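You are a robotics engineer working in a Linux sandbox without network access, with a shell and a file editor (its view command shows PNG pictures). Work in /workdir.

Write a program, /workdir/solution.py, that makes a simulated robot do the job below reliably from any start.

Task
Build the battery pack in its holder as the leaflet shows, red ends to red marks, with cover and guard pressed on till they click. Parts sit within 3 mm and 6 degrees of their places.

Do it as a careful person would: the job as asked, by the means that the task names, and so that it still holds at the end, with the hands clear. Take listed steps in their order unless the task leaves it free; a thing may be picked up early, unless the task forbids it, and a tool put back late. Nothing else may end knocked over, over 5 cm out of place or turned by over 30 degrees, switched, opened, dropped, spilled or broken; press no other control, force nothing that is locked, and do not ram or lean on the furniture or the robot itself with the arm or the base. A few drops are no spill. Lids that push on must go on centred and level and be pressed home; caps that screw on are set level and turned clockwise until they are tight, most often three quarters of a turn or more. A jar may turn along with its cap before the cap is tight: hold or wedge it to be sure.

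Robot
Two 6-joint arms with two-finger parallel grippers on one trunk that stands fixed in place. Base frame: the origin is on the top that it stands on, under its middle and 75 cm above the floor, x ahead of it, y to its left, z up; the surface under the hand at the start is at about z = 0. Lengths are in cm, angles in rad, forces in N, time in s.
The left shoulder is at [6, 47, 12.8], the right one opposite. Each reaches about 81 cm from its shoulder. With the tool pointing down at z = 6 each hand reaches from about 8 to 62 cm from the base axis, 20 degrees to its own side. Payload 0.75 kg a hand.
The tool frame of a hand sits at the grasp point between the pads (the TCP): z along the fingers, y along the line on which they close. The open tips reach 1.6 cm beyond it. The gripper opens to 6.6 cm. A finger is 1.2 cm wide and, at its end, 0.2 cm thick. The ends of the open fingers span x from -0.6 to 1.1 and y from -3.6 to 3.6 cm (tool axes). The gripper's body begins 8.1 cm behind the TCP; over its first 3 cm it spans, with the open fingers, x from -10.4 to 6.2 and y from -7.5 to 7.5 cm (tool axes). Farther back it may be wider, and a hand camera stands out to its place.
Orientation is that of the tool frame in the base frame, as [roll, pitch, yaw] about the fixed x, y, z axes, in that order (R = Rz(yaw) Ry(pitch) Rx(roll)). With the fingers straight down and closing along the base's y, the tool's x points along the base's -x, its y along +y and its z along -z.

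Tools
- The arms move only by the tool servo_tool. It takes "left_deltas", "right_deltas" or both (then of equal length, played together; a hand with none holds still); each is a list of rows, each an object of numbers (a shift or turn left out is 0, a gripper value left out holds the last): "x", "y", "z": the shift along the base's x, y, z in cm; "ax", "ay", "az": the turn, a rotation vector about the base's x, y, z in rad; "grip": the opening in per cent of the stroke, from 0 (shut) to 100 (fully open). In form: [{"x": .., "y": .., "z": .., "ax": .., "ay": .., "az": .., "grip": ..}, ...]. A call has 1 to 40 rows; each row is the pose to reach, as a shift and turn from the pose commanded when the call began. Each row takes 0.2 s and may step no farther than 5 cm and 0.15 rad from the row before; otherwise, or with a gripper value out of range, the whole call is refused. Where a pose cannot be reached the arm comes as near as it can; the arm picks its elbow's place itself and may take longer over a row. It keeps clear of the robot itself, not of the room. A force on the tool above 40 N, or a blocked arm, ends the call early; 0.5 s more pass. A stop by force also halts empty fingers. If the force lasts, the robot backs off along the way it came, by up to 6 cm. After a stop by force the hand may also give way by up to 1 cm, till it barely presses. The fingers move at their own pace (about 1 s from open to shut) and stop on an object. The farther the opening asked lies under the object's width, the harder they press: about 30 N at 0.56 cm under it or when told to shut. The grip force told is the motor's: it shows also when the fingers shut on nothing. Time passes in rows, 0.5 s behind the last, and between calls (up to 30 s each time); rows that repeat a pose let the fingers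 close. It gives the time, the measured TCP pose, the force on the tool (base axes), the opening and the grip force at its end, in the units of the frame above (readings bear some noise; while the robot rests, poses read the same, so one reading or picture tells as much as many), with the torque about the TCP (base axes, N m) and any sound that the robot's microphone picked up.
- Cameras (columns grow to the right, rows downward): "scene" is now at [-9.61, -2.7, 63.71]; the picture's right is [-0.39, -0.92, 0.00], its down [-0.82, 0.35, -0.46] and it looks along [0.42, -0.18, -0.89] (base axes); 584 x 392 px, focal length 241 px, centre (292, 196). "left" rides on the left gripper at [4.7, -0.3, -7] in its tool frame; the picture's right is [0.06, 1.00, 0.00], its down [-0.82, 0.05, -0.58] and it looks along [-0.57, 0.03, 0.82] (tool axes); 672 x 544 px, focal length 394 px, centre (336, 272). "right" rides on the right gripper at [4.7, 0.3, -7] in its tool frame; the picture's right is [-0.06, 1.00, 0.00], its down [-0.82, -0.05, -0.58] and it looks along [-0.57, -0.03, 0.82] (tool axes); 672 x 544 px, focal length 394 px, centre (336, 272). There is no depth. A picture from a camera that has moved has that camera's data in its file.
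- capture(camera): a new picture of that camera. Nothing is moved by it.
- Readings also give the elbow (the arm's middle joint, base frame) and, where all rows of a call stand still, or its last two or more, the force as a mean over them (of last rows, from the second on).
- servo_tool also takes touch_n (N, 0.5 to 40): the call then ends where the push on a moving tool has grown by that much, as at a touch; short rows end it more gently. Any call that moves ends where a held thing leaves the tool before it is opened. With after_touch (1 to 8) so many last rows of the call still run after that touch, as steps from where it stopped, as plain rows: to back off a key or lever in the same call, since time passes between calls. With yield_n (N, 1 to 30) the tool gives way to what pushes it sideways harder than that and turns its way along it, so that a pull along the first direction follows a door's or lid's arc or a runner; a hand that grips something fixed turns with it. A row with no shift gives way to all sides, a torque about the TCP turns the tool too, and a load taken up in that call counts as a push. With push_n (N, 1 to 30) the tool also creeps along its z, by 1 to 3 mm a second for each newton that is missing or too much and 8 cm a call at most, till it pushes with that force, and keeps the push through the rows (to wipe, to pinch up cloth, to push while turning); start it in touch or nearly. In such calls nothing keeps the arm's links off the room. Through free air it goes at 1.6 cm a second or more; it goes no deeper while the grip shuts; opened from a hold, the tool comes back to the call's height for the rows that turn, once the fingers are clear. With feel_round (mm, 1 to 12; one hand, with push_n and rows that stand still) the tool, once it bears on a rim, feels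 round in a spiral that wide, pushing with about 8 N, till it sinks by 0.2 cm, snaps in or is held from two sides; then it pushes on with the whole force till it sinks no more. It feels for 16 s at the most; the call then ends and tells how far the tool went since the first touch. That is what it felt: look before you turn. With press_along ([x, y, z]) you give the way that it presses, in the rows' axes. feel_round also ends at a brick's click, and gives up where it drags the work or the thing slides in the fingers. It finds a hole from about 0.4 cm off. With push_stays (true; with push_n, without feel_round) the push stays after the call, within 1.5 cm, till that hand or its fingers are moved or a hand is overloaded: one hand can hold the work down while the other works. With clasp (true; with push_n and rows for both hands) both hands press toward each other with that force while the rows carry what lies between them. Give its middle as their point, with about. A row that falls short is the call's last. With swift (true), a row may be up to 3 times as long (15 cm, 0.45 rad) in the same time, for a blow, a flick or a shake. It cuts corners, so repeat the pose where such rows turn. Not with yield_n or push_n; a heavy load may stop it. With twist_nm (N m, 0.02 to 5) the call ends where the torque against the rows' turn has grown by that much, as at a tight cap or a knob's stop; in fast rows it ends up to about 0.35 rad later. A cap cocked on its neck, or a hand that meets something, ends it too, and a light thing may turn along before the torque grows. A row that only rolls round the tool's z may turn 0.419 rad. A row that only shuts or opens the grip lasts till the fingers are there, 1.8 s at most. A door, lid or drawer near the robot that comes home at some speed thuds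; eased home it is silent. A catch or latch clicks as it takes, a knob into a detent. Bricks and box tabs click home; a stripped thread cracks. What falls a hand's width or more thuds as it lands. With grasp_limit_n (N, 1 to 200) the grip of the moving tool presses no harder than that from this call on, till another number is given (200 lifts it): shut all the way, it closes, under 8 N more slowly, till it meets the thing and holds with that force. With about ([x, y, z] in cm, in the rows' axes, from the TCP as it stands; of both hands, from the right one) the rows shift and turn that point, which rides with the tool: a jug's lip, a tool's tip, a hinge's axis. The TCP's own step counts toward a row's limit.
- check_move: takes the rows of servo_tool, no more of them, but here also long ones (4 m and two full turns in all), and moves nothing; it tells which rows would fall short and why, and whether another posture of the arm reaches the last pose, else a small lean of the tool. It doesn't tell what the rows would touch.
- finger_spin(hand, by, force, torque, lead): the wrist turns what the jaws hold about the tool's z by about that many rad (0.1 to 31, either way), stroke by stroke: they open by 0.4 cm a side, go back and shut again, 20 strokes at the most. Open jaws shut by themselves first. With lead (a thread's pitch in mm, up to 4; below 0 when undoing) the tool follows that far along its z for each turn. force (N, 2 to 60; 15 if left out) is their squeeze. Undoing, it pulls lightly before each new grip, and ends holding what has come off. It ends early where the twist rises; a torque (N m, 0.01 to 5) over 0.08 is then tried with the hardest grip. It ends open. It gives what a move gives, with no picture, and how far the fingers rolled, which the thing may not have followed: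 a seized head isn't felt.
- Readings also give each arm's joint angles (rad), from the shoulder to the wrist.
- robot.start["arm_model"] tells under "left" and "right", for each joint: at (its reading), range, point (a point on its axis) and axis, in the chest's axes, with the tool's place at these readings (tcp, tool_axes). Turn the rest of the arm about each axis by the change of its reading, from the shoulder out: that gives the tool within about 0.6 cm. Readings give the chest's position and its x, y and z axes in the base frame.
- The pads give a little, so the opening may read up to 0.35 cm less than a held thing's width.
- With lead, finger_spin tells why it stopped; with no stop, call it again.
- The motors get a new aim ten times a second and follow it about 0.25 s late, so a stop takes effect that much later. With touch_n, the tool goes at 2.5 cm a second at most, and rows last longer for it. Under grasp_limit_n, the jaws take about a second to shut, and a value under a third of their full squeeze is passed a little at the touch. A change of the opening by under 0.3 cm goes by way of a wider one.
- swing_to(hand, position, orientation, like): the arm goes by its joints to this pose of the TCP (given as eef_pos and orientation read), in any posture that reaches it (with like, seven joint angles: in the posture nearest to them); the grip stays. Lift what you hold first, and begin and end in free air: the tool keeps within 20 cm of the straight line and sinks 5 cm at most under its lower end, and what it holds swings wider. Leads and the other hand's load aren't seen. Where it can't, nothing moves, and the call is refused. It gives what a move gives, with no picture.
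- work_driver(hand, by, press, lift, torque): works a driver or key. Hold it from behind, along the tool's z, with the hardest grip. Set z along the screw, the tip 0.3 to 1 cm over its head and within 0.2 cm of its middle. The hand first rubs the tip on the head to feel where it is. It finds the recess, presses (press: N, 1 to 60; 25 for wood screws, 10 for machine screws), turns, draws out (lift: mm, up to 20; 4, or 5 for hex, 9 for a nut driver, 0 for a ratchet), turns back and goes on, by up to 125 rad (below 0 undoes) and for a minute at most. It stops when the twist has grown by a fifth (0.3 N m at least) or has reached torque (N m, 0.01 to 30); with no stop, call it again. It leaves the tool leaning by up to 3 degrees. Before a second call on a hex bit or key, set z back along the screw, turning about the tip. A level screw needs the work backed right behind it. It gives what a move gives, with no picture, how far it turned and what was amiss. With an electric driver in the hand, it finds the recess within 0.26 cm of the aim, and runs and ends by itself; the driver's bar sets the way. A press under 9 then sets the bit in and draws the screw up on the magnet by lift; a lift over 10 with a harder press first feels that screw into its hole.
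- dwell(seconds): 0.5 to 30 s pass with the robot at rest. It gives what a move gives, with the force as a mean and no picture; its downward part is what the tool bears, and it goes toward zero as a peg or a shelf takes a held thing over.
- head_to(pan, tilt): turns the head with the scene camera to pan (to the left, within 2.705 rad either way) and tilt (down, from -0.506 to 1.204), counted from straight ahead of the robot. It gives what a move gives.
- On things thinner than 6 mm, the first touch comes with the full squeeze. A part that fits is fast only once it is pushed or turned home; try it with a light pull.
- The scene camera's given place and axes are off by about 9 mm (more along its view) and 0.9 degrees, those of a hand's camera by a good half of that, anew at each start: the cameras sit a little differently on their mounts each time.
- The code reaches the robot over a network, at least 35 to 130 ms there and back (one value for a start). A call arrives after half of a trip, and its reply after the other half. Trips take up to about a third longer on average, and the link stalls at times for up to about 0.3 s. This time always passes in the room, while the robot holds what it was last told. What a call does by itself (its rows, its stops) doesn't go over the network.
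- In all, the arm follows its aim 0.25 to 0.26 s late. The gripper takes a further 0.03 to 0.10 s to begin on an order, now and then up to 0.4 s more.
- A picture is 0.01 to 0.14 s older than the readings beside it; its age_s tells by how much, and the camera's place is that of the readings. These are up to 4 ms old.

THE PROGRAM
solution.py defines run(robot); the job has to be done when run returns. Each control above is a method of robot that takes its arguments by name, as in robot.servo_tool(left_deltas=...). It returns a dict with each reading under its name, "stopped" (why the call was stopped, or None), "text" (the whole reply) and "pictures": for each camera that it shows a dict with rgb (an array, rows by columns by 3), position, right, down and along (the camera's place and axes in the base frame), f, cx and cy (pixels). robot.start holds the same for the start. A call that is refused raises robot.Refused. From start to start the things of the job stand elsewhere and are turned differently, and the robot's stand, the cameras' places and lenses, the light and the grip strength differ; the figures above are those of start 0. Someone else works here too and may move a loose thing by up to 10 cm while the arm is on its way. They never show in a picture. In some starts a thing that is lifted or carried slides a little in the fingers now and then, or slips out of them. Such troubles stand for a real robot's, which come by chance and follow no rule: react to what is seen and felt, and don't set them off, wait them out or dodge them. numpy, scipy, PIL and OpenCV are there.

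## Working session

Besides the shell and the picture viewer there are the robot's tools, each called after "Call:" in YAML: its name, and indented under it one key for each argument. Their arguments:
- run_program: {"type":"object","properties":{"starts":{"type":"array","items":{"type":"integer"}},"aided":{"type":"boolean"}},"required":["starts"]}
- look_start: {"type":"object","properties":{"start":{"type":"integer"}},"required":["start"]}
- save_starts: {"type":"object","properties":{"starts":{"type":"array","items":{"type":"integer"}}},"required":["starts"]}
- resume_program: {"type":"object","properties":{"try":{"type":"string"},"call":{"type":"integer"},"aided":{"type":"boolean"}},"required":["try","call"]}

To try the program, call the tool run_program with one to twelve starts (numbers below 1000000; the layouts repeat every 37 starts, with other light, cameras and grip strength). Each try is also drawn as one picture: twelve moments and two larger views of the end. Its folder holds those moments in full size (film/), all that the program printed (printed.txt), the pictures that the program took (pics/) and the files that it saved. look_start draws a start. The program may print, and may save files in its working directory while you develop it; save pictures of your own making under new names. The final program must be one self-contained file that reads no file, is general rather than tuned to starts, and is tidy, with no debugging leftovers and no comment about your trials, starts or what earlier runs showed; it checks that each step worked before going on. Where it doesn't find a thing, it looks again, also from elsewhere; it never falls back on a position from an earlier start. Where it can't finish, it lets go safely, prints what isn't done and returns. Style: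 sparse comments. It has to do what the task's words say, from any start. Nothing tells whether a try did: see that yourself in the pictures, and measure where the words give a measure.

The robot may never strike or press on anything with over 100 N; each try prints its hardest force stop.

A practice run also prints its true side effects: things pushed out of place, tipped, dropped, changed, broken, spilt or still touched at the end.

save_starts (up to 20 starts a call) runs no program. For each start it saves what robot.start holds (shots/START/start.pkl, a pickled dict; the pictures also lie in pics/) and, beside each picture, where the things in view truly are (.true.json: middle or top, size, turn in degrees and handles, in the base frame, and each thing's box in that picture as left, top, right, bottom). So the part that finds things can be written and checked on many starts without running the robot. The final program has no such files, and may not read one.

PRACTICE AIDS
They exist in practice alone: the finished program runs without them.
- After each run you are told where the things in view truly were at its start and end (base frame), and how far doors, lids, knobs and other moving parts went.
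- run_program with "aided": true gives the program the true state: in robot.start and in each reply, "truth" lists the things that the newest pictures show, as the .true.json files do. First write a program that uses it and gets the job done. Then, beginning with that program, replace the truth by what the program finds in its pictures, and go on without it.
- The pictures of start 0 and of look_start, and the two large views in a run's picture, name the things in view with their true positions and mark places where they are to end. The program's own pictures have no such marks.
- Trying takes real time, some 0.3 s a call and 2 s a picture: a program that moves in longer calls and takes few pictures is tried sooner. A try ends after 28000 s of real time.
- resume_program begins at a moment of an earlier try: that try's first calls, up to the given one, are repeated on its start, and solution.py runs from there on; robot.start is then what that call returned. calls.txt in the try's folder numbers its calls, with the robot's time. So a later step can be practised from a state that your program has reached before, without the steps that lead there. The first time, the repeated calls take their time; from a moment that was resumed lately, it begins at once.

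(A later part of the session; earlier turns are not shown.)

```bash
cd /workdir && ls && ls dev src && wc -l src/*.py && cat dev/build.py
```

```text
dev
pics
runs
shots
solution.py
src
start0
tmp
dev:
armfit.py
armfit2.py
armfit3.py
ba.py
ba_case.py
ba_case2.py
ba_parts.py
base0.py
build.py
cells.py
col.py
env.py
ev.sh
fing.py
fing2.py
hooks.py
kin0.py
lay.py
mont.py
odd.py
old_b_vision.py
raws.py
sv.py
t1.py
t_cand.py
t_cfit.py
t_cfit2.py
t_col.py
t_cov4.py
t_cover.py
t_cover2.py
t_cover3.py
t_fric.py
t_fz.py
t_gfit.py
t_guard.py
t_gz.py
t_hollow.py
t_insp.py
t_leaf.py
t_leaf2.py
t_lin.py
t_loc.py
t_map.py
t_map2.py
t_map3.py
t_map4.py
t_map5.py
t_map6.py
t_map7.py
t_map8.py
t_score.py
t_spot.py
t_stick.py
t_tab.py
t_tau.py
t_thread.py
t_thread2.py
t_topple.py
t_watch.py
x_drop.py
x_feel.py
x_quick.py

src:
a_geom.py
b_models.py
c_vision.py
d_parts.py
e_arm.py
f_job.py
   80 src/a_geom.py
   94 src/b_models.py
  258 src/c_vision.py
  109 src/d_parts.py
  343 src/e_arm.py
  625 src/f_job.py
 1509 total
import sys,glob,re
dev='final' not in sys.argv
s=''.join(open(f).read() for f in sorted(glob.glob('/workdir/src/*.py')))
if dev:
    s=re.sub(r'(?m)^(\s*)#D ',r'\1',s)+open('/workdir/dev/hooks.py').read()
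    for f in sys.argv[1:]: s+='\n'+open(f).read()
else:
    s=re.sub(r'(?m)^\s*#D .*\n','',s)
compile(s,'solution.py','exec')
open('/workdir/solution.py','w').write(s)
print(len(s.split('\n')),'lines')
```

```bash
cd /workdir && cat src/f_job.py
```

```text
# ---------------------------------------------------------------- the job

Plan = namedtuple('Plan', 'cost arm pick hold width opening target final')
LYING = spread(1.0, 1.0, 0.5, 0.003, 0.003, 0.2)
ASKEW = spread(1.0, 1.0, 1.0, 0.15, 0.15, 0.2)
TABLE_MIDDLE, TABLE_RADIUS = (22.0, 0.0), 58.0
# Heights over its seat at which a part clears the pack and at which it can catch on it.
GUIDES = {'cell': (0.87, 0.87), 'clamp': (1.45, 1.45), 'board': (0.55, 0.55), 'cover': (3.3, 1.0), 'guard': (1.3, 1.2)}
SNAPPING = (COVER, GUARD)


class Part:
    """A loose part: its pose on the table or, once held, in the tool frame."""

    def __init__(self, kind, pose):
        self.kind, self.pose, self.held, self.width, self.handled = kind, pose, None, None, False


def differs(kind, A, B, distance, angle):
    return norm(A[:3, 3] - B[:3, 3]) > distance or abs(wrap(yaw_of(inv(A) @ B), kind.period)) > angle


def dipped(hold, along, lift):
    """A cell's pose from its seat with the end far from the fingers dipped; along and lift tell where that end is."""
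    end = -np.sign(apply(hold, TIP)[1])
    return shift(0, end * (3.25 + along), lift) @ turn(x=-end * 0.16) @ shift(0, -end * 3.25)


def by_post(seat):
    return abs(seat[1, 3]) > 1.5 * PITCH


class Job:
    def __init__(self, robot):
        self.link = Link(robot)
        self.arms = [Arm(self.link, name) for name in ('left', 'right')]
        self.case, self.pack, self.top = None, CASE.model, PIN_Z
        self.scene_error, self.leaflet_distance = np.eye(4), None
        self.loose, self.seated, self.solids, self.red_votes = [], [], [], np.zeros(len(SLOTS) + 1)

    # -------- getting about

    def clearance(self, points):
        x, y = map_cells(apply(inv(self.scene_error), points))
        return self.leaflet_distance[y, x]

    def things(self, but=None):
        return [(p.kind.model, p.pose) for p in self.loose if p is not but] + [(self.pack, self.case)] * (self.case is not None)

    def crowding(self, T, opening, but=None):
        """How closely the hand at T comes to the table, the leaflets and other things."""
        points = apply(T, hand_points(opening))
        cost = 5 * max(0, 1.2 - points[-10:, 2].min()) + 100 * max(0, -0.3 - points[:, 2].min())
        if self.leaflet_distance is not None:
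            outer = np.vstack([points, apply(T, WRIST + [(-4, 0, 0), (4, 0, 0), (0, -4, 0), (0, 4, 0)])])
            room = (self.clearance(outer) + LEAFLET_LEAN * outer[:, 2]).min()
            cost += 0.6 * max(0, 3.5 - room) + 8 * max(0, -room)
        low = points[points[:, 2] < self.floor()]
        for model, pose in self.things(but):
            if len(low) and norm(pose[:3, 3] - T[:3, 3]) < 22:
                room = model.distance(apply(inv(pose), low)).min()
                cost += 1.5 * max(0, 0.7 - room) + 6 * max(0, -room)
        return cost

    def floor(self):
        return max(self.top, COVER.model.high[:, 2].max()) + 2.2

    def rise(self, arm, T):
        """How far T must rise to pass over everything; a load, which may fall, only has to clear what is near."""
        points = arm.bulk(T, 0.3)
        floor = np.full(len(points), self.floor() if arm.load is None else CRADLE_Z + 1.8)
        for model, pose in self.things():
            near = np.all(np.abs(apply(inv(pose), points) - model.middle)[:, :2] < model.half[:2] + 3, axis=1)
            floor = np.maximum(floor, near * (apply(pose, model.corners)[:, 2].max() + 2))
        return (floor - points[:, 2]).max()

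    def route(self, arm, goal, then=()):
        routes = []
        for path in arm.routes(goal, self.rise):
            cost = max(min(arm.strain(T), 50) + self.crowding(T, 4.0) for T in path[::2] + path[-1:])
            if cost < 1 and not routes and arm.can(path + list(then)):
                return path
            routes.append((cost + 0.02 * len(path), path))
        routes.sort(key=lambda r: r[0])
        return next((path for cost, path in routes[:4] if cost < 50 and arm.can(path + list(then))), None)

    def travel(self, arm, goal, opening=None):
        for other in self.arms:
            if other is not arm and goal is not arm.home:
                self.park(other)
        if arm.strain(arm.tool()) == np.inf:
            arm.unbend()
        path = self.route(arm, goal)
        if path is None or not arm.move(path, opening):
            return False
        arm.settle(goal, 0.5, 2)
        return True

    def park(self, arm):
        if norm(arm.tool()[:3, 3] - arm.home[:3, 3]) > 4 and not any(self.travel(arm, arm.home) for _ in range(3)):
            raise Trouble(f'the {arm.name} arm finds no way back')

    def view_from(self, arm, grasp, opening=OPEN):
        """Goes to where the camera shows what the hand would hold at grasp."""
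        out = unit((grasp[:3, 3] - arm.shoulder[:3, 3]) * [1, 1, 0])
        options = [(abs(x - 2) * 0.15 + abs(z - 7) * 0.2 + abs(d) * 0.25, shift(*(out * d)) @ raised(grasp @ shift(x=x), z))
                   for x in (2, 0, -2) for z in (7, 5.5) for d in (0, -2, 2, 4)]
        options = sorted(((cost + arm.strain(T) + self.crowding(T, opening), T) for cost, T in options), key=lambda o: o[0])
        return any(self.travel(arm, T, opening) for cost, T in options[:5] if cost < 20)

    # -------- finding things

    def overview(self, pan=0.0):
        for arm in self.arms:
            self.park(arm)
        self.link.robot.head_to(pan=pan, tilt=1.08)
        view = View(self.link.picture('scene'))
        view.pose = self.scene_error @ view.pose
        #D dev_view(None, view)
        return view

    def on_holder(self, pose):
        return bool(np.all(np.abs(apply(inv(self.case), pose[:3, 3])[:2]) < CASE.model.half[:2] + 0.5))

    def candidates(self, view, kind, centre=TABLE_MIDDLE, radius=TABLE_RADIUS):
        """Where this view may show such a part: first on the table, then fallen on the pack."""
        step = 0.35 if radius > 20 else 0.2
        poses = spot(view, kind, centre, radius, CRADLE_Z if kind is CELL else 0.0, step)
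        poses = [p for p in poses if self.clearance(p[None, :3, 3])[0] > 1 and norm(p[:2, 3]) > 6
                 and all(norm(p[:2, 3] - arm.shoulder[:2, 3]) > 10 for arm in self.arms)]
        if kind is CASE:
            return poses
        fallen = spot(view, kind, self.case[:2, 3], 11, 5.6 if kind is GUARD else 3.5, step)
        return [p for p in poses if not self.on_holder(p)] + [
            p for p in fallen if self.on_holder(p) and norm(p[:2, 3] - centre) < radius
            and all(differs(kind, p, self.case @ seat, 1.3, 0.3) for k, seat in self.seated if k is kind)]

    def lookouts(self):
        for pan in (0.0, 0.4, -0.4):
            yield self.overview(pan)
        for (x, y, yaw), arm in itertools.product(((20, 4, 0), (20, 26, 0), (30, 6, 2.6), (28, 28, 2.6), (26, 46, 0.5)), self.arms):
            if self.travel(arm, flat(x, arm.side * y, -arm.side * yaw, 17) @ DOWN, OPEN):
                yield arm.look()

    def search(self, kind):
        """Looks all over the table for a loose part of this kind."""
        self.loose = [p for p in self.loose if p.kind is not kind]
        refuted = []
        for view in self.lookouts():
            parts = [Part(kind, p) for p in self.candidates(view, kind) if all(differs(kind, p, q, 2, 0.4) for q in refuted)]
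            for part in parts[:2]:
                refuted.append(part.pose)
                if self.find(part):
                    self.loose += [part] + [p for p in parts[:5] if kind is CELL and p is not part and not self.on_holder(p.pose)]
                    return part
        raise Trouble(f'no loose {kind.name} is to be seen')

    def find_case(self):
        for pan in (0.0, 0.4, -0.4):
            view = self.overview(pan)
            self.leaflet_distance = leaflet_map(view)
            poses = self.candidates(view, CASE)
            if poses:
                self.case = poses[0]
                return view
        raise Trouble('the lower case is not to be seen')

    def survey(self, arm):
        """Looks at the case from several sides to learn the arm's errors."""
        arm.case_guess = self.case
        for stance in ((-0.3, 0.15, 0, 11), (-1.7, 0.45, 0.1, 9), (1.2, 0.15, 0.3, 9), (2.4, 0.25, -0.3, 9),
                       (0.4, 0.3, 0, 14), (-1.0, 0.3, -0.2, 12), (1.7, 0.3, 0, 12)):
            if len(arm.sightings) >= 4:
                return
            if not self.travel(arm, arm.facing(apply(arm.case(), [0, 0, 2.5]), *stance), OPEN - 0.7 * (len(arm.sightings) % 3)):
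                continue
            view = arm.look()
            starts = [arm.case()] if arm.sightings else []
            for _ in range(2):
                fits = [fit(view, self.pack, p, spread(2, 2, 2, 0.1, 0.1, 0.1), reaches=(30, 20, 12, 7, 4, 2.5)) for p in starts]
                #D for f in fits: dev_fit('survey', view, self.pack, f)
                good = [f for f in fits if f.quality > 0.58]
                if good:
                    arm.calibrate(view, max(good, key=lambda f: f.quality))
                    self.read_marks(view, arm.case())
                    break
                starts = [p @ turn(z=PI * differs(CASE, p, self.case, np.inf, PI / 2))
                          for z in (0, -1.2, 1.2) for p in spot(view, CASE, self.case[:2, 3], 12, z, 0.25)[:1]]
        if len(arm.sightings) < 3:
            raise Trouble(f'the {arm.name} hand does not see the case')

    def read_marks(self, view, case):
        """Adds what this view shows of each slot's red mark, and last of the red post, to the votes for its side."""
        red = view.likeness()[RED]
        for side, d in itertools.product((-1, 1), (-0.35, 0.35)):
            points = [(side * (MARK_X - 0.35), y + d, 2.06) for y in SLOTS] + [(2 * d, side * 6.0, POST_Z)]
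            uv = view.project(apply(case, points))
            self.red_votes += side * view.sees(uv) * (view.sample(red, uv[None])[0] > 0.6)

    def begin(self):
        view = self.find_case()
        seen = self.case
        for arm in self.arms[::-1]:
            self.survey(arm)
            self.case = arm.case()
        if np.abs(self.red_votes).min() < 3:
            raise Trouble('the red marks are not to be seen')
        sides = np.sign(self.red_votes)
        self.solids = case_solids(sides[-1]) + [disc(side * MARK_X, y, 0.7, (2.0, 2.06), RED) for y, side in zip(SLOTS, sides)]
        self.pack = Model(self.solids)
        self.scene_error = shift(*(self.case[:3, 3] - seen[:3, 3]))
        view.pose = self.scene_error @ view.pose
        for kind, count in ((CELL, 5), (CLAMP, 1), (BOARD, 1), (COVER, 1), (GUARD, 1)):
            self.loose += [Part(kind, p) for p in self.candidates(view, kind)[:count] if not self.on_holder(p)]
        #D log('votes', self.red_votes, 'parts', [(p.kind.name, p.pose[:2, 3].round(1)) for p in self.loose])

    def measure(self, view, case, kind, start, rough):
        """Fits a loose part from a guess at its pose, which may be rough: lying on a face or, on the pack, askew."""
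        def best_of(poses, stiffness):
            fits = [fit(view, kind.model, p, within(p, stiffness), [(self.pack, case)], (18, 10, 6, 3.5, 2.5)[not rough:]) for p in poses]
            fits = [f for f in fits if self.pack.distance(apply(inv(case) @ f.pose, kind.model.corners)).min() > -0.6]
            return max(fits, key=lambda f: f.quality * f.hits, default=Fit(start, 0, 0, None))

        poses, on_edge, tilts = [start], [], [(0, 0), (0.2, 0), (-0.2, 0)]
        if kind is GUARD and rough:
            poses, on_edge = [start, start @ turn(z=PI / 2)], list(guard_on_edge(view, start))
            tilts = [(0, 0), (0.5, 0), (-0.5, 0), (0, 0.5), (0, -0.5)]
        best = best_of(poses + on_edge, LYING)
        if best.quality < 0.62 or self.on_holder(best.pose):
            askew = best_of([p @ turn(*tilt) for p in poses for tilt in tilts], ASKEW)
            if askew.quality > best.quality + 0.12 or askew.quality * askew.hits > 1.5 * best.quality * best.hits:
                return askew
        return best

    def locate(self, arm, part, radius):
        """Measures a loose part with the hand's camera; with a radius it is sought that far round."""
        view, kind = arm.look(), part.kind
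        poses = self.candidates(view, kind, part.pose[:2, 3], radius) if radius else []
        for start in sorted(poses, key=lambda p: norm(p[:3, 3] - part.pose[:3, 3]))[:4] + [part.pose]:
            best = self.measure(view, arm.case(), kind, start, radius > 0)
            #D dev_fit('locate ' + kind.name, view, kind.model, best, [(self.pack, arm.case())], part.pose)
            if best.quality > 0.55 and all(differs(kind, best.pose, arm.case() @ seat, 0.9, 0.3) for k, seat in self.seated if k is kind):
                if kind is CELL and radius:
                    step = shift(*(best.pose[:3, 3] - part.pose[:3, 3]))
                    for other in self.loose:
                        if other.kind is CELL and other is not part and norm(step[:3, 3]) < 2:
                            other.pose = step @ other.pose
                part.pose = guard_facing(view, best.pose) if kind is GUARD else best.pose
                #D if kind is GUARD and part.pose[2, 2] < 0.9: log('TOPPLED', part.pose[:3, 2], part.pose[:3, 3])
                return True
        return False

    def nearest_arm(self, pose):
        return min(self.arms, key=lambda arm: norm(arm.home[:2, 3] - pose[:2, 3]))

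    def find(self, part):
        """Looks for the part from close by, round where it is thought to be."""
        arm = self.nearest_arm(part.pose)
        for spin in (0.0, 2.0, -2.0):
            if self.view_from(arm, arm.facing(part.pose[:3, 3], spin, 0, 0, part.kind.tip + 2.5)) and self.locate(arm, part, 13):
                return True
        return False

    def watch(self, arm):
        """Measures the held part in the fingers and the case under it; gives the case's pose, or None without the part."""
        view, part, case = arm.look(), arm.load, arm.case()
        tool, kind = arm.tool(), part.kind
        clear = view.between_fingers() if kind in (CELL, CLAMP, GUARD) else view

        def slipped(x, z, pitch, give):
            return fit(clear, kind.model, tool @ shift(x, 0, z) @ pivoted(pitch) @ part.held,
                       within(part.held, spread(0.6, 0.06, 0.5, give / 15, give, 0.012)), [(self.pack, case)], (14, 8, 4, 2.5))

        best = unturned = slipped(0, 0, 0, 0.2 if kind is GUARD else 0.002)
        for z, (x, pitch) in itertools.product((0, 0.6), ((0, 0), (0, 0.22), (0, -0.22), (0, 0.48), (0, -0.48), (0.7, 0), (-0.7, 0))):
            found = slipped(x, z, pitch, 0.2)
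            if found.quality > max(best.quality, unturned.quality + 0.08) and found.hits > 0.9 * best.hits:
                best = found
            if best.quality > 0.72:
                break
        #D dev_fit('held ' + kind.name, clear, kind.model, best, [(self.pack, case)], tool @ part.held)
        if best.quality < 0.4:
< truncated lines 285-343 >
...     + [self.clearance(points) - 4, norm(points[:, :2] - arm.shoulder[:2, 3]) - 15], axis=0)
        x, y, _ = points[room.argmax()]
        return [inv(arm.case()) @ flat(x, y, yaw, 0.9 * (part.kind is CELL)) for yaw in np.arange(4) * PI / 2]

    def choose(self, part, seats):
        if part.kind is GUARD and part.pose[2, 2] < 0.5:
            plans = [plan for arm in self.arms for plan in self.righting_plans(arm, part)]
        else:
            plans = [plan for arm in self.arms for plan in self.plans(arm, part, seats, True)]
            if min([p.cost for p in plans], default=99) > 2.5:
                plans += [plan._replace(cost=plan.cost + 2.5) for arm in self.arms
                          for plan in self.plans(arm, part, self.free_spot(arm, part), False)]
        for plan in sorted(plans, key=lambda p: p.cost)[:60]:
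            arm, T = plan.arm, part.pose @ plan.pick
            for other in self.arms:
                if other is not arm:
                    self.park(other)
            path = next(arm.routes(T @ shift(z=-3), self.rise))
            if arm.can(path + [T]) or plan.cost < 1.5 and self.route(arm, T @ shift(z=-3), [T]):
                #D log('plan', part.kind.name, arm.name, round(plan.cost, 2), 'pick', to_vector(plan.pick), 'width', plan.width, plan.final)
                return plan
        return None

    def fetch(self, part, seats):
        """Picks the part up; gives the plan by which it is held, or None if it has to be sought again."""
        kind, measured = part.kind, None
        for _ in range(8):
            plan, before = self.choose(part, seats), part.pose
            if plan is None and measured:
                raise Trouble(f'the {kind.name} lies where no hand can grip it')
            if plan is None or plan.arm is not measured:
                if not (plan and self.view_from(plan.arm, part.pose @ plan.pick) and self.locate(plan.arm, part, 13)):
                    if not self.find(part):
                        return None
                measured = plan.arm if plan else self.nearest_arm(part.pose)
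                continue
            arm, measured = plan.arm, None
            back = shift(z=-(kind.model.high[:, 2].max() - kind.tip + 1.0))
            if (self.reach(arm, part.pose @ plan.pick @ back, plan.opening + 1.0) and self.locate(arm, part, 0)
                    and not differs(kind, before, part.pose, 0.8, 0.1) and self.grasp(arm, part, plan, back)):
                return plan
        return None

    def reach(self, arm, goal, opening):
        """Goes the short way to a goal close by, or else round by a safe height."""
        v = gap(arm.tool(), goal)
        if norm(v[:2]) < 5 and norm(v[3:]) < 0.5:
            path = line(arm.tool(), between(arm.tool(), raised(goal, -v[2] * 0.3), 1.0)) + [goal]
            if arm.can(path) and arm.move(path, opening):
                arm.settle(goal, 0.25, 2)
                return True
        return self.travel(arm, goal, opening)

    def grasp(self, arm, part, plan, back):
        goal = part.pose @ plan.pick
        arm.move([goal @ back], plan.opening)
        arm.settle(goal @ back, 0.12, 2, goal[:3, 2])
        left = arm.creep(goal, 7, 0.6, goal[:3, 2])
        if left < 0.35:
            arm.grip(0)
        #D log('grasp', part.kind.name, 'left', round(left, 2), 'width', arm.opening(), gap(arm.tool(), goal) * DEG)
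        if left >= 0.35 or not -0.45 < arm.opening() - plan.width < 0.2:
            arm.grip(plan.opening)
            arm.move(line(arm.tool(), goal @ back))
            return False
        x, _, z, _, pitch, _ = to_vector(inv(arm.tool()) @ goal)
        part.held, part.width = shift(x, 0, z) @ turn(y=pitch) @ inv(plan.hold), plan.width
        arm.load = part
        self.loose.remove(part)
        arm.move(line(arm.tool(), raised(arm.tool(), 2.5), 0.9))
        return True

    # -------- putting it in

    def carry(self, arm, seat):
        """Brings the load high over its seat; gives whether it still sits well enough in the fingers to go in."""
        part = arm.load
        if not self.travel(arm, arm.above(arm.case() @ seat @ inv(part.held), self.rise)) or self.watch(arm) is None:
            return False
        hold = inv(part.held)
        if part.kind is CELL:
            if abs(apply(hold, TIP)[1]) < (2.0 if by_post(seat) else 1.2):
                return False
            hold = dipped(hold, 0, 0) @ hold
        home = arm.case() @ seat @ hold
        return max(arm.strain(home), arm.strain(raised(home, 4))) < 5 and home[:3, 2] @ PLUMB > np.cos(0.65)

    def hover(self, arm, pose):
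        """Lowers the load to pose, in the case's frame, and trims it by sight; gives the case's pose or None."""
        goal = arm.case() @ pose @ inv(arm.load.held)
        arm.settle(raised(goal, 1.6), 0.3, 2)
        arm.creep(goal, 7, 0.55)
        before = arm.load.held
        case = self.watch(arm)
        if case is None or norm(gap(before, arm.load.held)[3:]) > 0.15:
            return None
        arm.settle(case @ pose @ inv(arm.load.held), 0.05, 4)
        return case

    def lift(self, arm, height):
        arm.move(line(arm.tool(), raised(arm.tool(), height), 0.7))

    def let_go(self, arm, spare):
        part = arm.load
        part.pose, part.handled, arm.load = arm.tool() @ part.held, True, None
        self.loose.append(part)
        arm.grip(part.width + spare)
        self.lift(arm, 2.8)

    def lay_cell(self, arm, seat):
        """Dips the far end into the slot, slides it against the wall and lowers the held end."""
        case = None
        for _ in range(3):
            if case is None and self.carry(arm, seat):
                case = self.hover(arm, seat @ dipped(inv(arm.load.held), -0.45, 1.25))
        if case is None:
            return False
        hold = inv(arm.load.held)
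        arm.creep(case @ seat @ dipped(hold, -0.45, 0.15) @ hold, 6, 0.4)
        for along in (0.0, 0.15):
            arm.move([case @ seat @ dipped(hold, along, 0.1) @ hold])
            #D log('  slide', to_vector(inv(case @ seat @ dipped(hold, 0, 0)) @ arm.tool() @ arm.load.held) * DEG, arm.force())
        tips = apply(arm.tool(), [TIP + (x, y, 0) for x in (-0.4, 0.4) for y in (-1, 1)])
        arm.creep(raised(arm.tool(), WALL_Z + 0.1 + case[2, 3] - tips[:, 2].min()), 9, 0.3, steer=False)
        #D dev_peek(self, arm, seat)
        self.let_go(arm, 0.3)
        return True

    def push_on(self, arm, seat):
        """Lowers the load gently over its guides and presses it home; where it catches, it is lifted and tried again."""
        kind, clicks = arm.load.kind, self.link.clicks
        clear, entry = GUIDES[kind.name]
        # A touch from below pushes the soft arm outward, so the aim lies a little toward the shoulder.
        inward = 0.04 * unit(apply(inv(arm.case()), arm.shoulder[:3, 3])[:2])
        for aside in inward + [(0, 0), (0, 0), (0, 0), (0.07, 0), (-0.07, 0), (0, 0.07), (0, -0.07)]:
            if not self.carry(arm, seat):
                break
            case = self.hover(arm, shift(*aside, clear + 0.5) @ seat)
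            if case is None:
                continue
            home = case @ shift(*aside) @ seat @ inv(arm.load.held)
            arm.creep(raised(home, entry + 0.35), 6, 0.5)
            arm.thread(raised(home, entry - 0.25))
            height = arm.creep(raised(home, -0.4), 4.5, 0.22, steer=False) - 0.4
            entered = height < (0.45 if kind in SNAPPING else 0.25) and norm(gap(home, arm.tool())[:2]) < 0.35
            #D log('entered', kind.name, gap(home, arm.tool()) * DEG, arm.force())
            if kind in SNAPPING and entered and self.link.clicks == clicks:
                arm.creep(raised(home, -0.6), 22, 0.28, steer=False)
                #D log('pushed', kind.name, gap(home, arm.tool()) * DEG, arm.force(), 'clicks', self.link.clicks)
            #D dev_peek(self, arm, seat)
            if self.link.clicks > clicks:
                arm.move([raised(arm.tool(), -0.25)])
            if entered or self.link.clicks > clicks:
                self.let_go(arm, 1.2)
                return True
            self.lift(arm, 1.5)
        return False

    def press(self, arm, part):
        """Presses with the shut fingers on the middle of a part that has not clicked."""
        goal = arm.facing(apply(part.pose, [0, 0, part.kind.model.high[:, 2].max()]), 0, 0, 0, 0) @ shift(*-TIP)
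        if self.travel(arm, raised(goal, 3), 0.0):
            arm.settle(raised(goal, 1.5), 0.1, 3)
            arm.creep(goal, 5, 0.4)
            arm.creep(raised(goal, -1.5), 22, 0.28, steer=False)
            self.lift(arm, 3)

    def set_down(self, arm):
        """Lays the load, as upright as it can, on a free piece of table or, with no way there, on what is under it."""
        part, goals = arm.load, []
        for target, tilt in itertools.product(self.free_spot(arm, part), np.arange(-20, 21) * 0.1):
            T = arm.case() @ target @ inv(part.held) @ pivoted(tilt)
            T = raised(T, -lowest(part.kind, T @ part.held))
            if T[:3, 2] @ PLUMB > 0.65:
                goals.append((arm.strain(T) + self.crowding(T, 4.0) + 4 * abs(tilt), raised(T, 2.5 - arm.bulk(T)[:, 2].min())))
        #D log('set_down', part.kind.name, [(round(c, 2), round(np.arccos((T @ part.held)[2, 2]), 2)) for c, T in sorted(goals, key=lambda g: g[0])[:3]])
        any(self.travel(arm, T) for cost, T in sorted(goals, key=lambda g: g[0])[:5] if cost < 20)
        arm.creep(raised(arm.tool(), -arm.bulk(arm.tool())[:, 2].min() - 0.4), 5, 0.4)
        self.let_go(arm, 1.2)

    def inspect(self, arm, part, seat):
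        """Whether the part sits in its seat; if not, its pose is updated where it can be seen."""
        kind, looks = part.kind, 0
        rise, half = GUIDES[kind.name][1], kind.model.half[1]
        for stance in ((0, 0.25, 0), (0.9, 0.3, 0.2), (-0.9, 0.4, -0.2), (0, 0.5, 0), (0, 0, 0)):
            if looks == 2 or not self.travel(arm, arm.facing(apply(arm.case() @ seat, [0, 0, 1]), *stance, half + 3.5), OPEN):
                continue
            view, looks = arm.look(), looks + 1
            case = self.see_case(arm, view, [(kind.model, arm.case() @ seat)])
            level, *perched = (
                fit(view, kind.model, case @ seat @ shift(z=z) @ turn(x=tilt / half),
                    spread(0.3, 0.3, 0.003, 1e-4, 1e-4, 0.05 if z or kind is not CELL else 0.003), [(self.pack, case)])
                for z, tilt in np.array([(0, 0), (0.5, 0.5), (0.5, -0.5), (1, 0)]) * rise)
            best, error = max(perched, key=lambda f: f.quality), to_vector(inv(case @ seat) @ level.pose)
            #D dev_fit('level ' + kind.name, view, kind.model, level, [(self.pack, case)], case @ seat)
            #D dev_fit('perched ' + kind.name, view, kind.model, best, [(self.pack, case)], case @ seat)
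            if level.quality > max(0.55, best.quality - 0.03) and norm(error[:2]) < 0.25 and abs(error[5]) < 0.04:
                return True
            if best.quality > 0.45:
                part.pose = best.pose
        return False

    def is_home(self, arm, part, seat, clicks):
        if part.kind not in SNAPPING:
            return self.inspect(arm, part, seat)
        if self.link.clicks == clicks and not differs(part.kind, arm.case() @ seat, part.pose, 0.9, 0.05):
            self.press(arm, part)
        return self.link.clicks > clicks

    def add_to_pack(self, kind, seat):
        if kind is COVER:
            self.solids = [(*solid[:5], False) for solid in self.solids]
        for low, high, paint, bevel, axis, edges in kind.model.solids:
            corners = apply(seat, [low, high])
            axis = axis if axis < 0 else int(np.abs(seat[:3, axis]).argmax())
            self.solids.append((corners.min(0), corners.max(0), paint, bevel, axis, edges and kind is COVER))
        self.seated.append((kind, seat))
        self.pack = Model(self.solids)
        self.top = self.pack.high[:, 2].max()

    def put_in(self, part, seats):
        """One attempt at taking the part to one of the seats; gives the arm that put it there, if one did."""
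        try:
            plan = self.fetch(part, seats)
            if plan is None:
                self.loose.remove(part)
                return None
            insert = self.lay_cell if part.kind is CELL else self.push_on
            if not (plan.final and insert(plan.arm, plan.target)):
                self.set_down(plan.arm)
            return plan.arm
        except Dropped:
            arm = next(arm for arm in self.arms if arm.load is part)
            #D log('DROPPED', part.kind.name, arm.tool()[:3, 3], self.link.reply['stopped'])
            self.let_go(arm, 1.2)
            part.pose = flat(*part.pose[:2, 3], yaw_of(part.pose), min(part.pose[2, 3], 3.5 if self.on_holder(part.pose) else 0.5))
            if not self.find(part):
                self.loose.remove(part)
                return None
            return self.nearest_arm(part.pose)

    def fit_part(self, kind, places):
        """Puts a part of this kind in the first of these places, unless it falls into another; removes that place."""
        turns = [turn(z=yaw) for yaw in np.arange(0, 6, kind.period)]
        for _ in range(10):
            parts, clicks = [p for p in self.loose if p.kind is kind] or [self.search(kind)], self.link.clicks
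            part = max(parts, key=lambda p: 100 * p.handled + min(norm(p.pose[:2, 3] - arm.shoulder[:2, 3]) for arm in self.arms))
            arm = self.put_in(part, [places[0] @ T for T in turns])
            for (i, place), T in itertools.product(enumerate(places), turns):
                if arm and not differs(kind, arm.case() @ place @ T, part.pose, 1.5, 0.2):
                    if self.is_home(arm, part, place @ T, clicks):
                        self.loose.remove(part)
                        self.add_to_pack(kind, places.pop(i))
                        #D log('DONE', kind.name)
                        return
        raise Trouble(f'the {kind.name} could not be put in')

    def build(self):
        self.begin()
        cells = [flat(0, SLOTS[slot], -np.sign(self.red_votes[slot]) * PI / 2, CELL_Z) for slot in (0, 4, 1, 3, 2)]
        while cells:
            self.fit_part(CELL, cells)
        for kind, height in ((CLAMP, POST_Z), (BOARD, 4.75), (COVER, 2.0), (GUARD, 6.3)):
            self.fit_part(kind, [flat(0, 0, PI * (self.red_votes[-1] > 0), height)])

    def clear_away(self):
        for arm in self.arms:
            if arm.load is not None:
                try:
                    self.set_down(arm)
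                except Dropped:
                    self.let_go(arm, 1.2)
            self.park(arm)


def run(robot):
    job = Job(robot)
    #D dev_start(job)
    for step in (job.build, job.clear_away):
        try:
            step()
        except (Trouble, robot.Refused) as trouble:
            print(f'Not finished: {trouble}. In place: {", ".join(kind.name for kind, _ in job.seated) or "nothing"}.')
```

```bash
cd /workdir && sed -n 278,348p src/f_job.py
```

```text
            found = slipped(x, z, pitch, 0.2)
            if found.quality > max(best.quality, unturned.quality + 0.08) and found.hits > 0.9 * best.hits:
                best = found
            if best.quality > 0.72:
                break
        #D dev_fit('held ' + kind.name, clear, kind.model, best, [(self.pack, case)], tool @ part.held)
        if best.quality < 0.4:
            return None
        part.held = inv(tool) @ best.pose
        return self.see_case(arm, view, [(kind.model, best.pose)])

    def see_case(self, arm, view, others=()):
        found = fit(view, self.pack, arm.case(), spread(0.2, 0.2, 0.2, 0.008, 0.008, 0.008), others, (10, 6, 3.5, 2.5))
        #D dev_fit('case', view, self.pack, found, others, arm.case())
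        return arm.calibrate(view, found) if found.quality > 0.5 and found.hits > 22 else arm.case()

    # -------- taking a part

    def grasps(self, kind):
        """Ways to hold a part: cost, tool pose in the part's frame, width, offset from the middle and lean."""
        for (side, width), flip, offset, lean in itertools.product(
                enumerate(kind.widths), (0, PI), kind.offsets, (0, 0.15, -0.15, 0.3, -0.3, 0.45, -0.45, 0.6, -0.6)):
            hold = (turn(z=flip + (1 - side) * PI / 2) @ shift(offset, 0, kind.tip + 0.45 * abs(np.sin(lean)))
                    @ turn(y=lean) @ DOWN @ shift(*-TIP))
            yield 1.5 * abs(lean) + 4 * lean ** 2 + 0.3 * abs(offset) + 0.05 * (offset > 0), hold, width, offset, lean

    def plans(self, arm, part, targets, final):
        kind, dip = part.kind, final and part.kind is CELL
        skews = ([(2.5 * abs(a), turn(y=a)) for a in (0, 0.2, -0.2, 0.35, -0.35, 0.5, -0.5)] if kind is CELL else
                 [(6 * abs(a), turn(z=a)) for a in (0, 0.2, -0.2, 0.4, -0.4)])
        for cost, hold, width, offset, lean in self.grasps(kind):
            if dip and (not offset or by_post(targets[0]) and offset * lean <= 0):
                continue
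            if final and (abs(lean) > 0.5 or kind is GUARD and offset):
                continue
            ends = [(max(arm.strain(T), arm.strain(raised(T, 4.5)) - 0.3) + 3 * abs(roll), target, turn(y=roll))
                    for target in targets for roll in ((0, 0.12, -0.12, 0.24, -0.24) if dip else (0,))
                    for T in [arm.case() @ target @ (dipped(hold, 0, 0) if dip else np.eye(4)) @ turn(y=roll) @ hold]]
            strain, target, roll = min(ends, key=lambda e: e[0])
            if strain == np.inf:
                continue
            for extra, skew in skews:
                T = part.pose @ skew @ hold
                total = cost + extra + strain + arm.strain(T)
                if total < 20:
                    opening = width + (1.6 + 4 * abs(skew[0, 1]) if kind is not CELL else 0.5 if self.on_holder(part.pose) else 1.0)
                    total += self.crowding(T, opening, part) + 0.04 * norm(gap(arm.tool(), T)[3:])
                if total < 20:
                    yield Plan(total, arm, skew @ hold, roll @ hold, width, opening, target, final)

    def righting_plans(self, arm, part):
        """Ways to grip a toppled part from as near its top as the table allows, so as to set it down more upright."""
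        kind = part.kind
        for (side, width), flip, lean in itertools.product(enumerate(kind.widths), (0, PI), np.arange(-26, 27) * 0.1):
            hold = shift(*kind.model.middle) @ turn(z=flip + (1 - side) * PI / 2) @ turn(y=lean) @ DOWN @ shift(*-TIP) @ shift(z=0.3)
            T = part.pose @ hold
            if abs(T[2, 1]) < 0.3 and T[:3, 2] @ PLUMB > 0.65:
                cost = 4 * abs(lean) + arm.strain(T) + self.crowding(T, width + 1.6, part)
                if cost < 25:
                    yield Plan(cost, arm, hold, hold, width, width + 1.6, None, False)

    def free_spot(self, arm, part):
        """Poses, in the case's frame, at which the arm can set the part down to grip it anew."""
        points = np.array([(x, arm.side * y, 0) for x in range(14, 37, 2) for y in range(12, 42, 2)], float)
        room = np.min([model.distance(apply(inv(pose), points)) for model, pose in self.things(part)]
                      + [self.clearance(points) - 4, norm(points[:, :2] - arm.shoulder[:2, 3]) - 15], axis=0)
        x, y, _ = points[room.argmax()]
        return [inv(arm.case()) @ flat(x, y, yaw, 0.9 * (part.kind is CELL)) for yaw in np.arange(4) * PI / 2]

    def choose(self, part, seats):
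        if part.kind is GUARD and part.pose[2, 2] < 0.5:
```

```bash
cd /workdir && cat src/a_geom.py src/b_models.py src/d_parts.py
```

```text
"""Builds the battery pack: five cells, clamp, circuit board, cover and terminal guard.

Lengths are in cm. Poses are 4 x 4 matrices. Parts are found by colour and then measured by fitting
solid models to the edges in the hand cameras' pictures.
"""
import copy
import itertools
from collections import namedtuple

import cv2
import numpy as np
from scipy.spatial.transform import Rotation

PI = np.pi


def turn(x=0.0, y=0.0, z=0.0):
    T = np.eye(4)
    T[:3, :3] = cv2.Rodrigues(np.array([x, y, z], float))[0]
    return T


def shift(x=0.0, y=0.0, z=0.0):
    T = np.eye(4)
    T[:3, 3] = x, y, z
    return T


def inv(T):
    U = np.eye(4)
    U[:3, :3] = T[:3, :3].T
    U[:3, 3] = -T[:3, :3].T @ T[:3, 3]
    return U


def to_pose(v):
    return shift(*v[:3]) @ turn(*v[3:])


def to_vector(T):
    return np.r_[T[:3, 3], Rotation.from_matrix(T[:3, :3]).as_rotvec()]


def gap(A, B):
    """Shift and rotation vector, in base axes, that lead from pose A to pose B."""
    return np.r_[B[:3, 3] - A[:3, 3], Rotation.from_matrix(B[:3, :3] @ A[:3, :3].T).as_rotvec()]


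def moved(T, v):
    U = turn(*v[3:]) @ T
    U[:3, 3] = T[:3, 3] + v[:3]
    return U


def apply(T, points):
    return np.asarray(points, float) @ T[:3, :3].T + T[:3, 3]


def flat(x, y, yaw, z=0.0):
    return shift(x, y, z) @ turn(z=yaw)


def raised(T, height):
    return shift(z=height) @ T


def yaw_of(T):
    return np.arctan2(T[1, 0], T[0, 0])


def wrap(angle, period=2 * PI):
    return (angle + period / 2) % period - period / 2


def norm(v):
    return np.linalg.norm(v, axis=-1)


def unit(v):
    return v / np.maximum(norm(v), 1e-9)[..., None]


# ---------------------------------------------------------------- solid models

TABLE, BLACK, WHITE, WOOD, RED, TEAL, GREEN, GREY, YELLOW, STEEL, HOLE = range(11)
PAINT = np.array([(225, 188, 125), (42, 36, 30), (228, 208, 168), (215, 168, 100), (200, 55, 40), (60, 140, 115),
                  (45, 105, 55), (200, 180, 138), (235, 175, 25), (170, 155, 130), (70, 58, 40)], float)


def span(s):
    return sorted(s) if np.ndim(s) else (-s, s)


def box(x, y, z, paint, bevel=0.0, axis=-1, edges=True):
    """A box, or with an axis the cylinder inside it. Each span is a pair of limits or a half width."""
    spans = np.array([span(s) for s in (x, y, z)], float)
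    return spans[:, 0], spans[:, 1], paint, bevel, axis, edges


def disc(x, y, radius, z, paint, **more):
    return box((x - radius, x + radius), (y - radius, y + radius), z, paint, axis=2, **more)


class Model:
    def __init__(self, solids, spacing=0.197):
        self.solids = solids
        self.low, self.high, self.paint, _, self.axis, _ = (np.array(c) for c in zip(*solids))
        self.middle, self.half = (self.high.max(0) + self.low.min(0)) / 2, (self.high.max(0) - self.low.min(0)) / 2
        self.corners = self.middle + self.half * list(itertools.product((-1, 1), repeat=3))
        rows = [r for s in solids if s[5] for r in self.edge_rows(s, spacing)]
        self.point, self.tangent, self.side_a, self.side_b, self.bevel, self.radius = (
            np.concatenate([np.broadcast_to(r[k], r[0].shape if k < 4 else len(r[0])) for r in rows]) for k in range(6))

    @staticmethod
    def edge_rows(solid, spacing):
        low, high, _, bevel, axis, _ = solid
        mid, half, e = (low + high) / 2, (high - low) / 2, np.eye(3)
        for i in range(3) if axis < 0 else [axis]:
            j, k = (i + 1) % 3, (i + 2) % 3
            count = int(2 * half[i] / spacing)
            line = mid + np.outer((np.arange(count) + 0.5) / max(count, 1) * 2 - 1, e[i] * (half[i] - bevel))
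            for s in (-1, 1):
                if axis < 0:
                    for t in (-1, 1):
                        yield line + s * half[j] * e[j] + t * half[k] * e[k], e[i], s * e[j], t * e[k], bevel, 0.0
                    continue
                yield line, e[i], s * e[j], s * e[j], 0.0, s * half[j]
                if s > 0 or half[i] > 0.1:
                    a = np.linspace(0, 2 * PI, max(16, int(2 * PI * half[j] / spacing)), endpoint=False)
                    out = np.outer(np.cos(a), e[j]) + np.outer(np.sin(a), e[k])
                    yield mid + s * half[i] * e[i] + half[j] * out, np.cross(e[i], out), out, s * e[i], bevel, 0.0

    def outline(self, eye):
        """The edge points as seen from eye: for sharp solids, and with their bevels."""
        ray = eye - self.point
        across = unit(np.cross(self.tangent, ray))
        sharp = self.point + across * self.radius[:, None]
        out = self.side_a + self.side_b
        crease = ((ray * self.side_a).sum(1) > 0) & ((ray * self.side_b).sum(1) > 0)
        bulge = np.where(crease[:, None], unit(out), across * np.sign((across * out).sum(1))[:, None])
        return sharp, sharp + (bulge - out) * self.bevel[:, None]

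    def distance(self, points):
        """Distance of each point from the nearest solid, negative inside."""
        offset = np.abs(points[:, None] - (self.low + self.high) / 2)
        half, radial = (self.high - self.low) / 2, (self.axis[:, None] >= 0) & (self.axis[:, None] != np.arange(3))
        beyond = np.where(radial, (norm(offset * radial)[..., None] - half) / np.sqrt(2), offset - half)
        return (norm(np.maximum(beyond, 0)) + np.minimum(beyond.max(2), 0)).min(1)

    def cast(self, eye, rays):
        """Depth, paint and face normal of the first hit of each ray."""
        rays = np.where(np.abs(rays) < 1e-9, 1e-9, rays)
        depth, paint, normal = np.full(len(rays), np.inf), np.zeros(len(rays), int), np.zeros((len(rays), 3))
        for low, high, colour, axis in zip(self.low, self.high, self.paint, self.axis):
            t0, t1 = (low - eye) / rays, (high - eye) / rays
            enter, leave = np.minimum(t0, t1), np.maximum(t0, t1)
            hit = np.flatnonzero((enter.max(1) < leave.min(1)) & (leave.min(1) > 0) & (enter.max(1) < depth))
            if not len(hit):
                continue
            enter, leave, d = enter[hit], leave[hit], rays[hit]
            face = np.eye(3)[enter.argmax(1)] * -np.sign(d)
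            t, good = enter.max(1), np.ones(len(hit), bool)
            if axis >= 0:
                keep = np.arange(3) != axis
                o, r = (eye - (low + high) / 2) * keep, (high - low)[(axis + 1) % 3] / 2
                a, b = ((d * keep) ** 2).sum(1), d @ o
                root = b * b - a * (o @ o - r * r)
                near, far = (-b - np.sqrt(np.abs(root))) / a, (-b + np.sqrt(np.abs(root))) / a
                t = np.maximum(near, enter[:, axis])
                good = (root > 0) & (t < np.minimum(far, leave[:, axis])) & (t < depth[hit])
                face = np.where((near > enter[:, axis])[:, None], (o + d * keep * t[:, None]) / r, face)
            hit = hit[good]
            depth[hit], paint[hit], normal[hit] = t[good], colour, face[good]
        return depth, paint, normal


# ---------------------------------------------------------------- the parts
# Each lies along its y axis with its origin under its middle; a cell's origin is on its axis.

PITCH, CELL_Z, CRADLE_Z, WALL_Z, POST_Z, PIN_Z, FLANGE_Z = 2.2, 2.95, 1.7, 2.9, 3.85, 5.3, 1.83
SLOTS = PITCH * np.arange(-2, 3)
MARK_X = 2.28

Kind = namedtuple('Kind', 'name model period patches least widths tip offsets', defaults=((), 0.0, (0.0,)))


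def case_solids(red_end=-1):
    solids = [box(5.54, 10.29, (0, 1.2), WOOD), box(3.92, 7.1, (1.2, FLANGE_Z), BLACK),
              box(3.35, 5.4, (FLANGE_Z, 2.05), BLACK, edges=False)]
    for s, paint in ((red_end, RED), (-red_end, BLACK)):
        solids += [box((s * 3.95, s * 5.14), 6.11, (1.2, 1.67), WHITE), box(3.94, (s * 7.12, s * 8.3), (1.2, 1.67), WHITE),
                   box((s * 3.31, s * 3.44), 6.6, (FLANGE_Z, WALL_Z), BLACK),
                   box(3.31, (s * 5.37, s * 6.6), (FLANGE_Z, WALL_Z), BLACK),
                   box(1.19, (s * 5.57, s * 6.48), (WALL_Z, POST_Z), paint), disc(0, s * 6.0, 0.235, (POST_Z, 5.15), paint)]
        solids += [disc(x, s * 9.31, 0.4, (1.2, 1.21), STEEL) for x in (-3.95, 3.95)]
    return solids + [box(3.31, (y - 0.13, y + 0.13), (FLANGE_Z, WALL_Z), BLACK) for y in SLOTS[1:] - PITCH / 2]


def holes(z, paint):
    return [disc(0, y, 0.285, (z - 0.05, z + 0.002), paint) for y in (-6.0, 6.0)]


def rim(paint, x, y, z):
    """Strips round a part that must not show its paint."""
    return [(paint, False, *place, z) for s in (-1, 1)
            for place in (((s * (x + 0.5), s * (x + 1.2)), y), (x, (s * (y + 0.5), s * (y + 1.2))))]


CASE = Kind('case', Model(case_solids()), 2 * PI,
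            [(BLACK, True, 3.6, (-5, 6.8), 2.3), (RED, True, 0.9, (-6.3, -5.7), 3.6), (RED, False, 0.9, (5.7, 6.3), 3.6)]
            + rim(BLACK, 4.1, 7.3, 1.6), 0.15)
CELL = Kind('cell', Model([box(0.9, (-3.25, 1.72), 0.9, TEAL, 0.03, 1), box(0.9, (1.72, 3.25), 0.9, RED, 0.03, 1)]), 2 * PI,
            [(TEAL, True, 0.6, (-3.0, -0.8), 0.3), (TEAL, True, 0.6, (-0.8, 1.4), 0.3), (RED, True, 0.5, (2.0, 3.0), 0.3)], 0.4,
            widths=(1.8,), tip=-0.4, offsets=(-2.4, 2.4, 0.0))
CLAMP = Kind('clamp', Model([box(1.2, 6.6, (0, 0.9), WHITE, 0.03)] + holes(0.9, HOLE)), PI,
             [(WHITE, True, 0.9, (0, 6.3), 0.8), (WHITE, True, 0.9, (-6.3, 0), 0.8)] + rim(WHITE, 1.3, 6.7, 0.5), 0.3,
             widths=(2.4,), tip=0.2, offsets=(0.0, -1.5, 1.5, -3.0, 3.0))
BOARD = Kind('board', Model([box(2.09, 6.6, (0, 0.17), GREEN), box(0.79, 1.09, (0.1, 2.0), BLACK, 0.05),
                             box(1.66, (-5.46, -4.06), (0.17, 0.41), RED)] + holes(0.17, TABLE)
                            + [box((x - r, x + r), (y - r, y + r), (0.17, 0.29), BLACK)
                               for x, y, r in ((0.7, -2.61, 0.4), (-0.91, 2.8, 0.4), (0.79, 4.5, 0.5))]), 2 * PI,
             [(GREEN, True, 1.8, (-3.8, 6.3), 0.2), (RED, True, 1.3, (-5.2, -4.3), 0.4)] + rim(GREEN, 2.1, 6.6, 0.1), 0.15,
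             widths=(1.58, 2.18), tip=0.55)
COVER = Kind('cover', Model([box(3.9, 7.1, (0, 3.6), GREY, 0.13), box(1.3, 1.6, (3.65, 5.6), BLACK, 0.24),
                             box(3.905, 3.49, (0.66, 3.03), HOLE, edges=False)]), PI,
             [(WHITE, True, 3.6, (2.5, 6.8), 3.8), (WHITE, True, 3.6, (-6.8, -2.5), 3.8), (BLACK, True, 1.0, 1.3, 5.5),
              (BLACK, False, 3.6, 6.8, 3.8)] + rim(WHITE, 4.0, 7.2, 3.8), 0.04,
             widths=(2.58, 3.16), tip=4.15)
GUARD = Kind('guard', Model([box(1.65, 1.95, (0, 1.6), YELLOW, 0.2)], 0.1), PI,
             [(YELLOW, True, 1.4, 1.7, 1.5)] + rim(YELLOW, 1.6, 1.9, 1.0), 0.2,
             widths=(3.3, 3.9), tip=0.3, offsets=(0.0, -1.0, 1.0))


def lowest(kind, pose):
    return apply(pose, kind.model.corners)[:, 2].min()


def guard_on_edge(view, near):
    """Poses close to the given one in which the guard may stand on one of its narrow faces."""
    for rest in (turn(x=PI / 2), turn(y=PI / 2)):
        x, y, z = np.abs(rest[:3, :3]) @ GUARD.model.half
        shape = GUARD._replace(patches=[(YELLOW, True, x, y, height) for height in (0.1, 2 * z - 0.1)], least=0.4)
        for pose in spot(view, shape, near[:2, 3], 4.5, lowest(GUARD, near), 0.12)[:1]:
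            yield raised(pose, z) @ rest @ shift(*-GUARD.model.middle)


def guard_facing(view, pose):
    """The guard's pose, turned over if the broad face in view tells so: the hollow is darker than its rim."""
    model = GUARD.model
    eye = unit(apply(inv(pose), view.pose[:3, 3]) - model.middle)
    open_toward, open_away = (pose, pose @ shift(*2 * model.middle) @ turn(x=PI))[::1 if eye[2] < 0 else -1]
    ring = np.array([p for t in np.linspace(-0.8, 0.8, 9) for s in (-1, 1) for p in ((t, s, 0), (s, t, 0))])
    uv = np.array([view.project(apply(open_toward, ring * (model.half - inset))) for inset in (0.2, 0.45)])
    seen = view.sees(uv[0]) & view.sees(uv[1])
    if abs(eye[2]) < 0.2 or seen.sum() < 12:
        return pose
    outer, inner = view.sample(view.relative, uv)[:, seen, 0]
    return open_toward if np.median(inner / outer) < 0.82 else open_away


# ---------------------------------------------------------------- the leaflets
# They stand ahead, about across x; the map has a cell for each square cm of the table.

MAP, MAP_SIZE, AHEAD, LEAFLET_LEAN = shift(-20, -80), 160, 48, 0.25


def map_cells(points):
    return np.clip(np.round(apply(inv(MAP), points)[:, :2]), 0, MAP_SIZE - 1).astype(int).T


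def leaflet_map(view):
    """Distance from the leaflets, negative behind their feet: long straight edges where the table gives way to paper."""
    blue, mask = np.log(view.relative + 0.05) @ np.float32([-1, 0, 1]), np.zeros((MAP_SIZE, MAP_SIZE), np.uint8)
    for degrees in range(-30, 31, 2):
        plane = flat(50, 0, np.radians(degrees)) @ shift(-75, -75)
        behind = view.from_above(blue, plane, 0.5, 300, 1.0)
        before = np.roll(behind, 6, axis=1)
        edges = cv2.blur(ramp(behind - before, 0.02, 0.05) * (np.abs(before) < 0.13), (1, 75)) > 0.92
        j, i = np.nonzero(cv2.dilate(edges.astype(np.uint8), np.ones((69, 1), np.uint8)))
        x, y = map_cells(apply(plane, 0.5 * np.column_stack([i, j, 0 * i])))
        mask[y, x] = x >= AHEAD
    mask = np.maximum.accumulate(mask, axis=1)
    return cv2.distanceTransform(1 - mask, cv2.DIST_L2, 3) - cv2.distanceTransform(mask, cv2.DIST_L2, 3)
```

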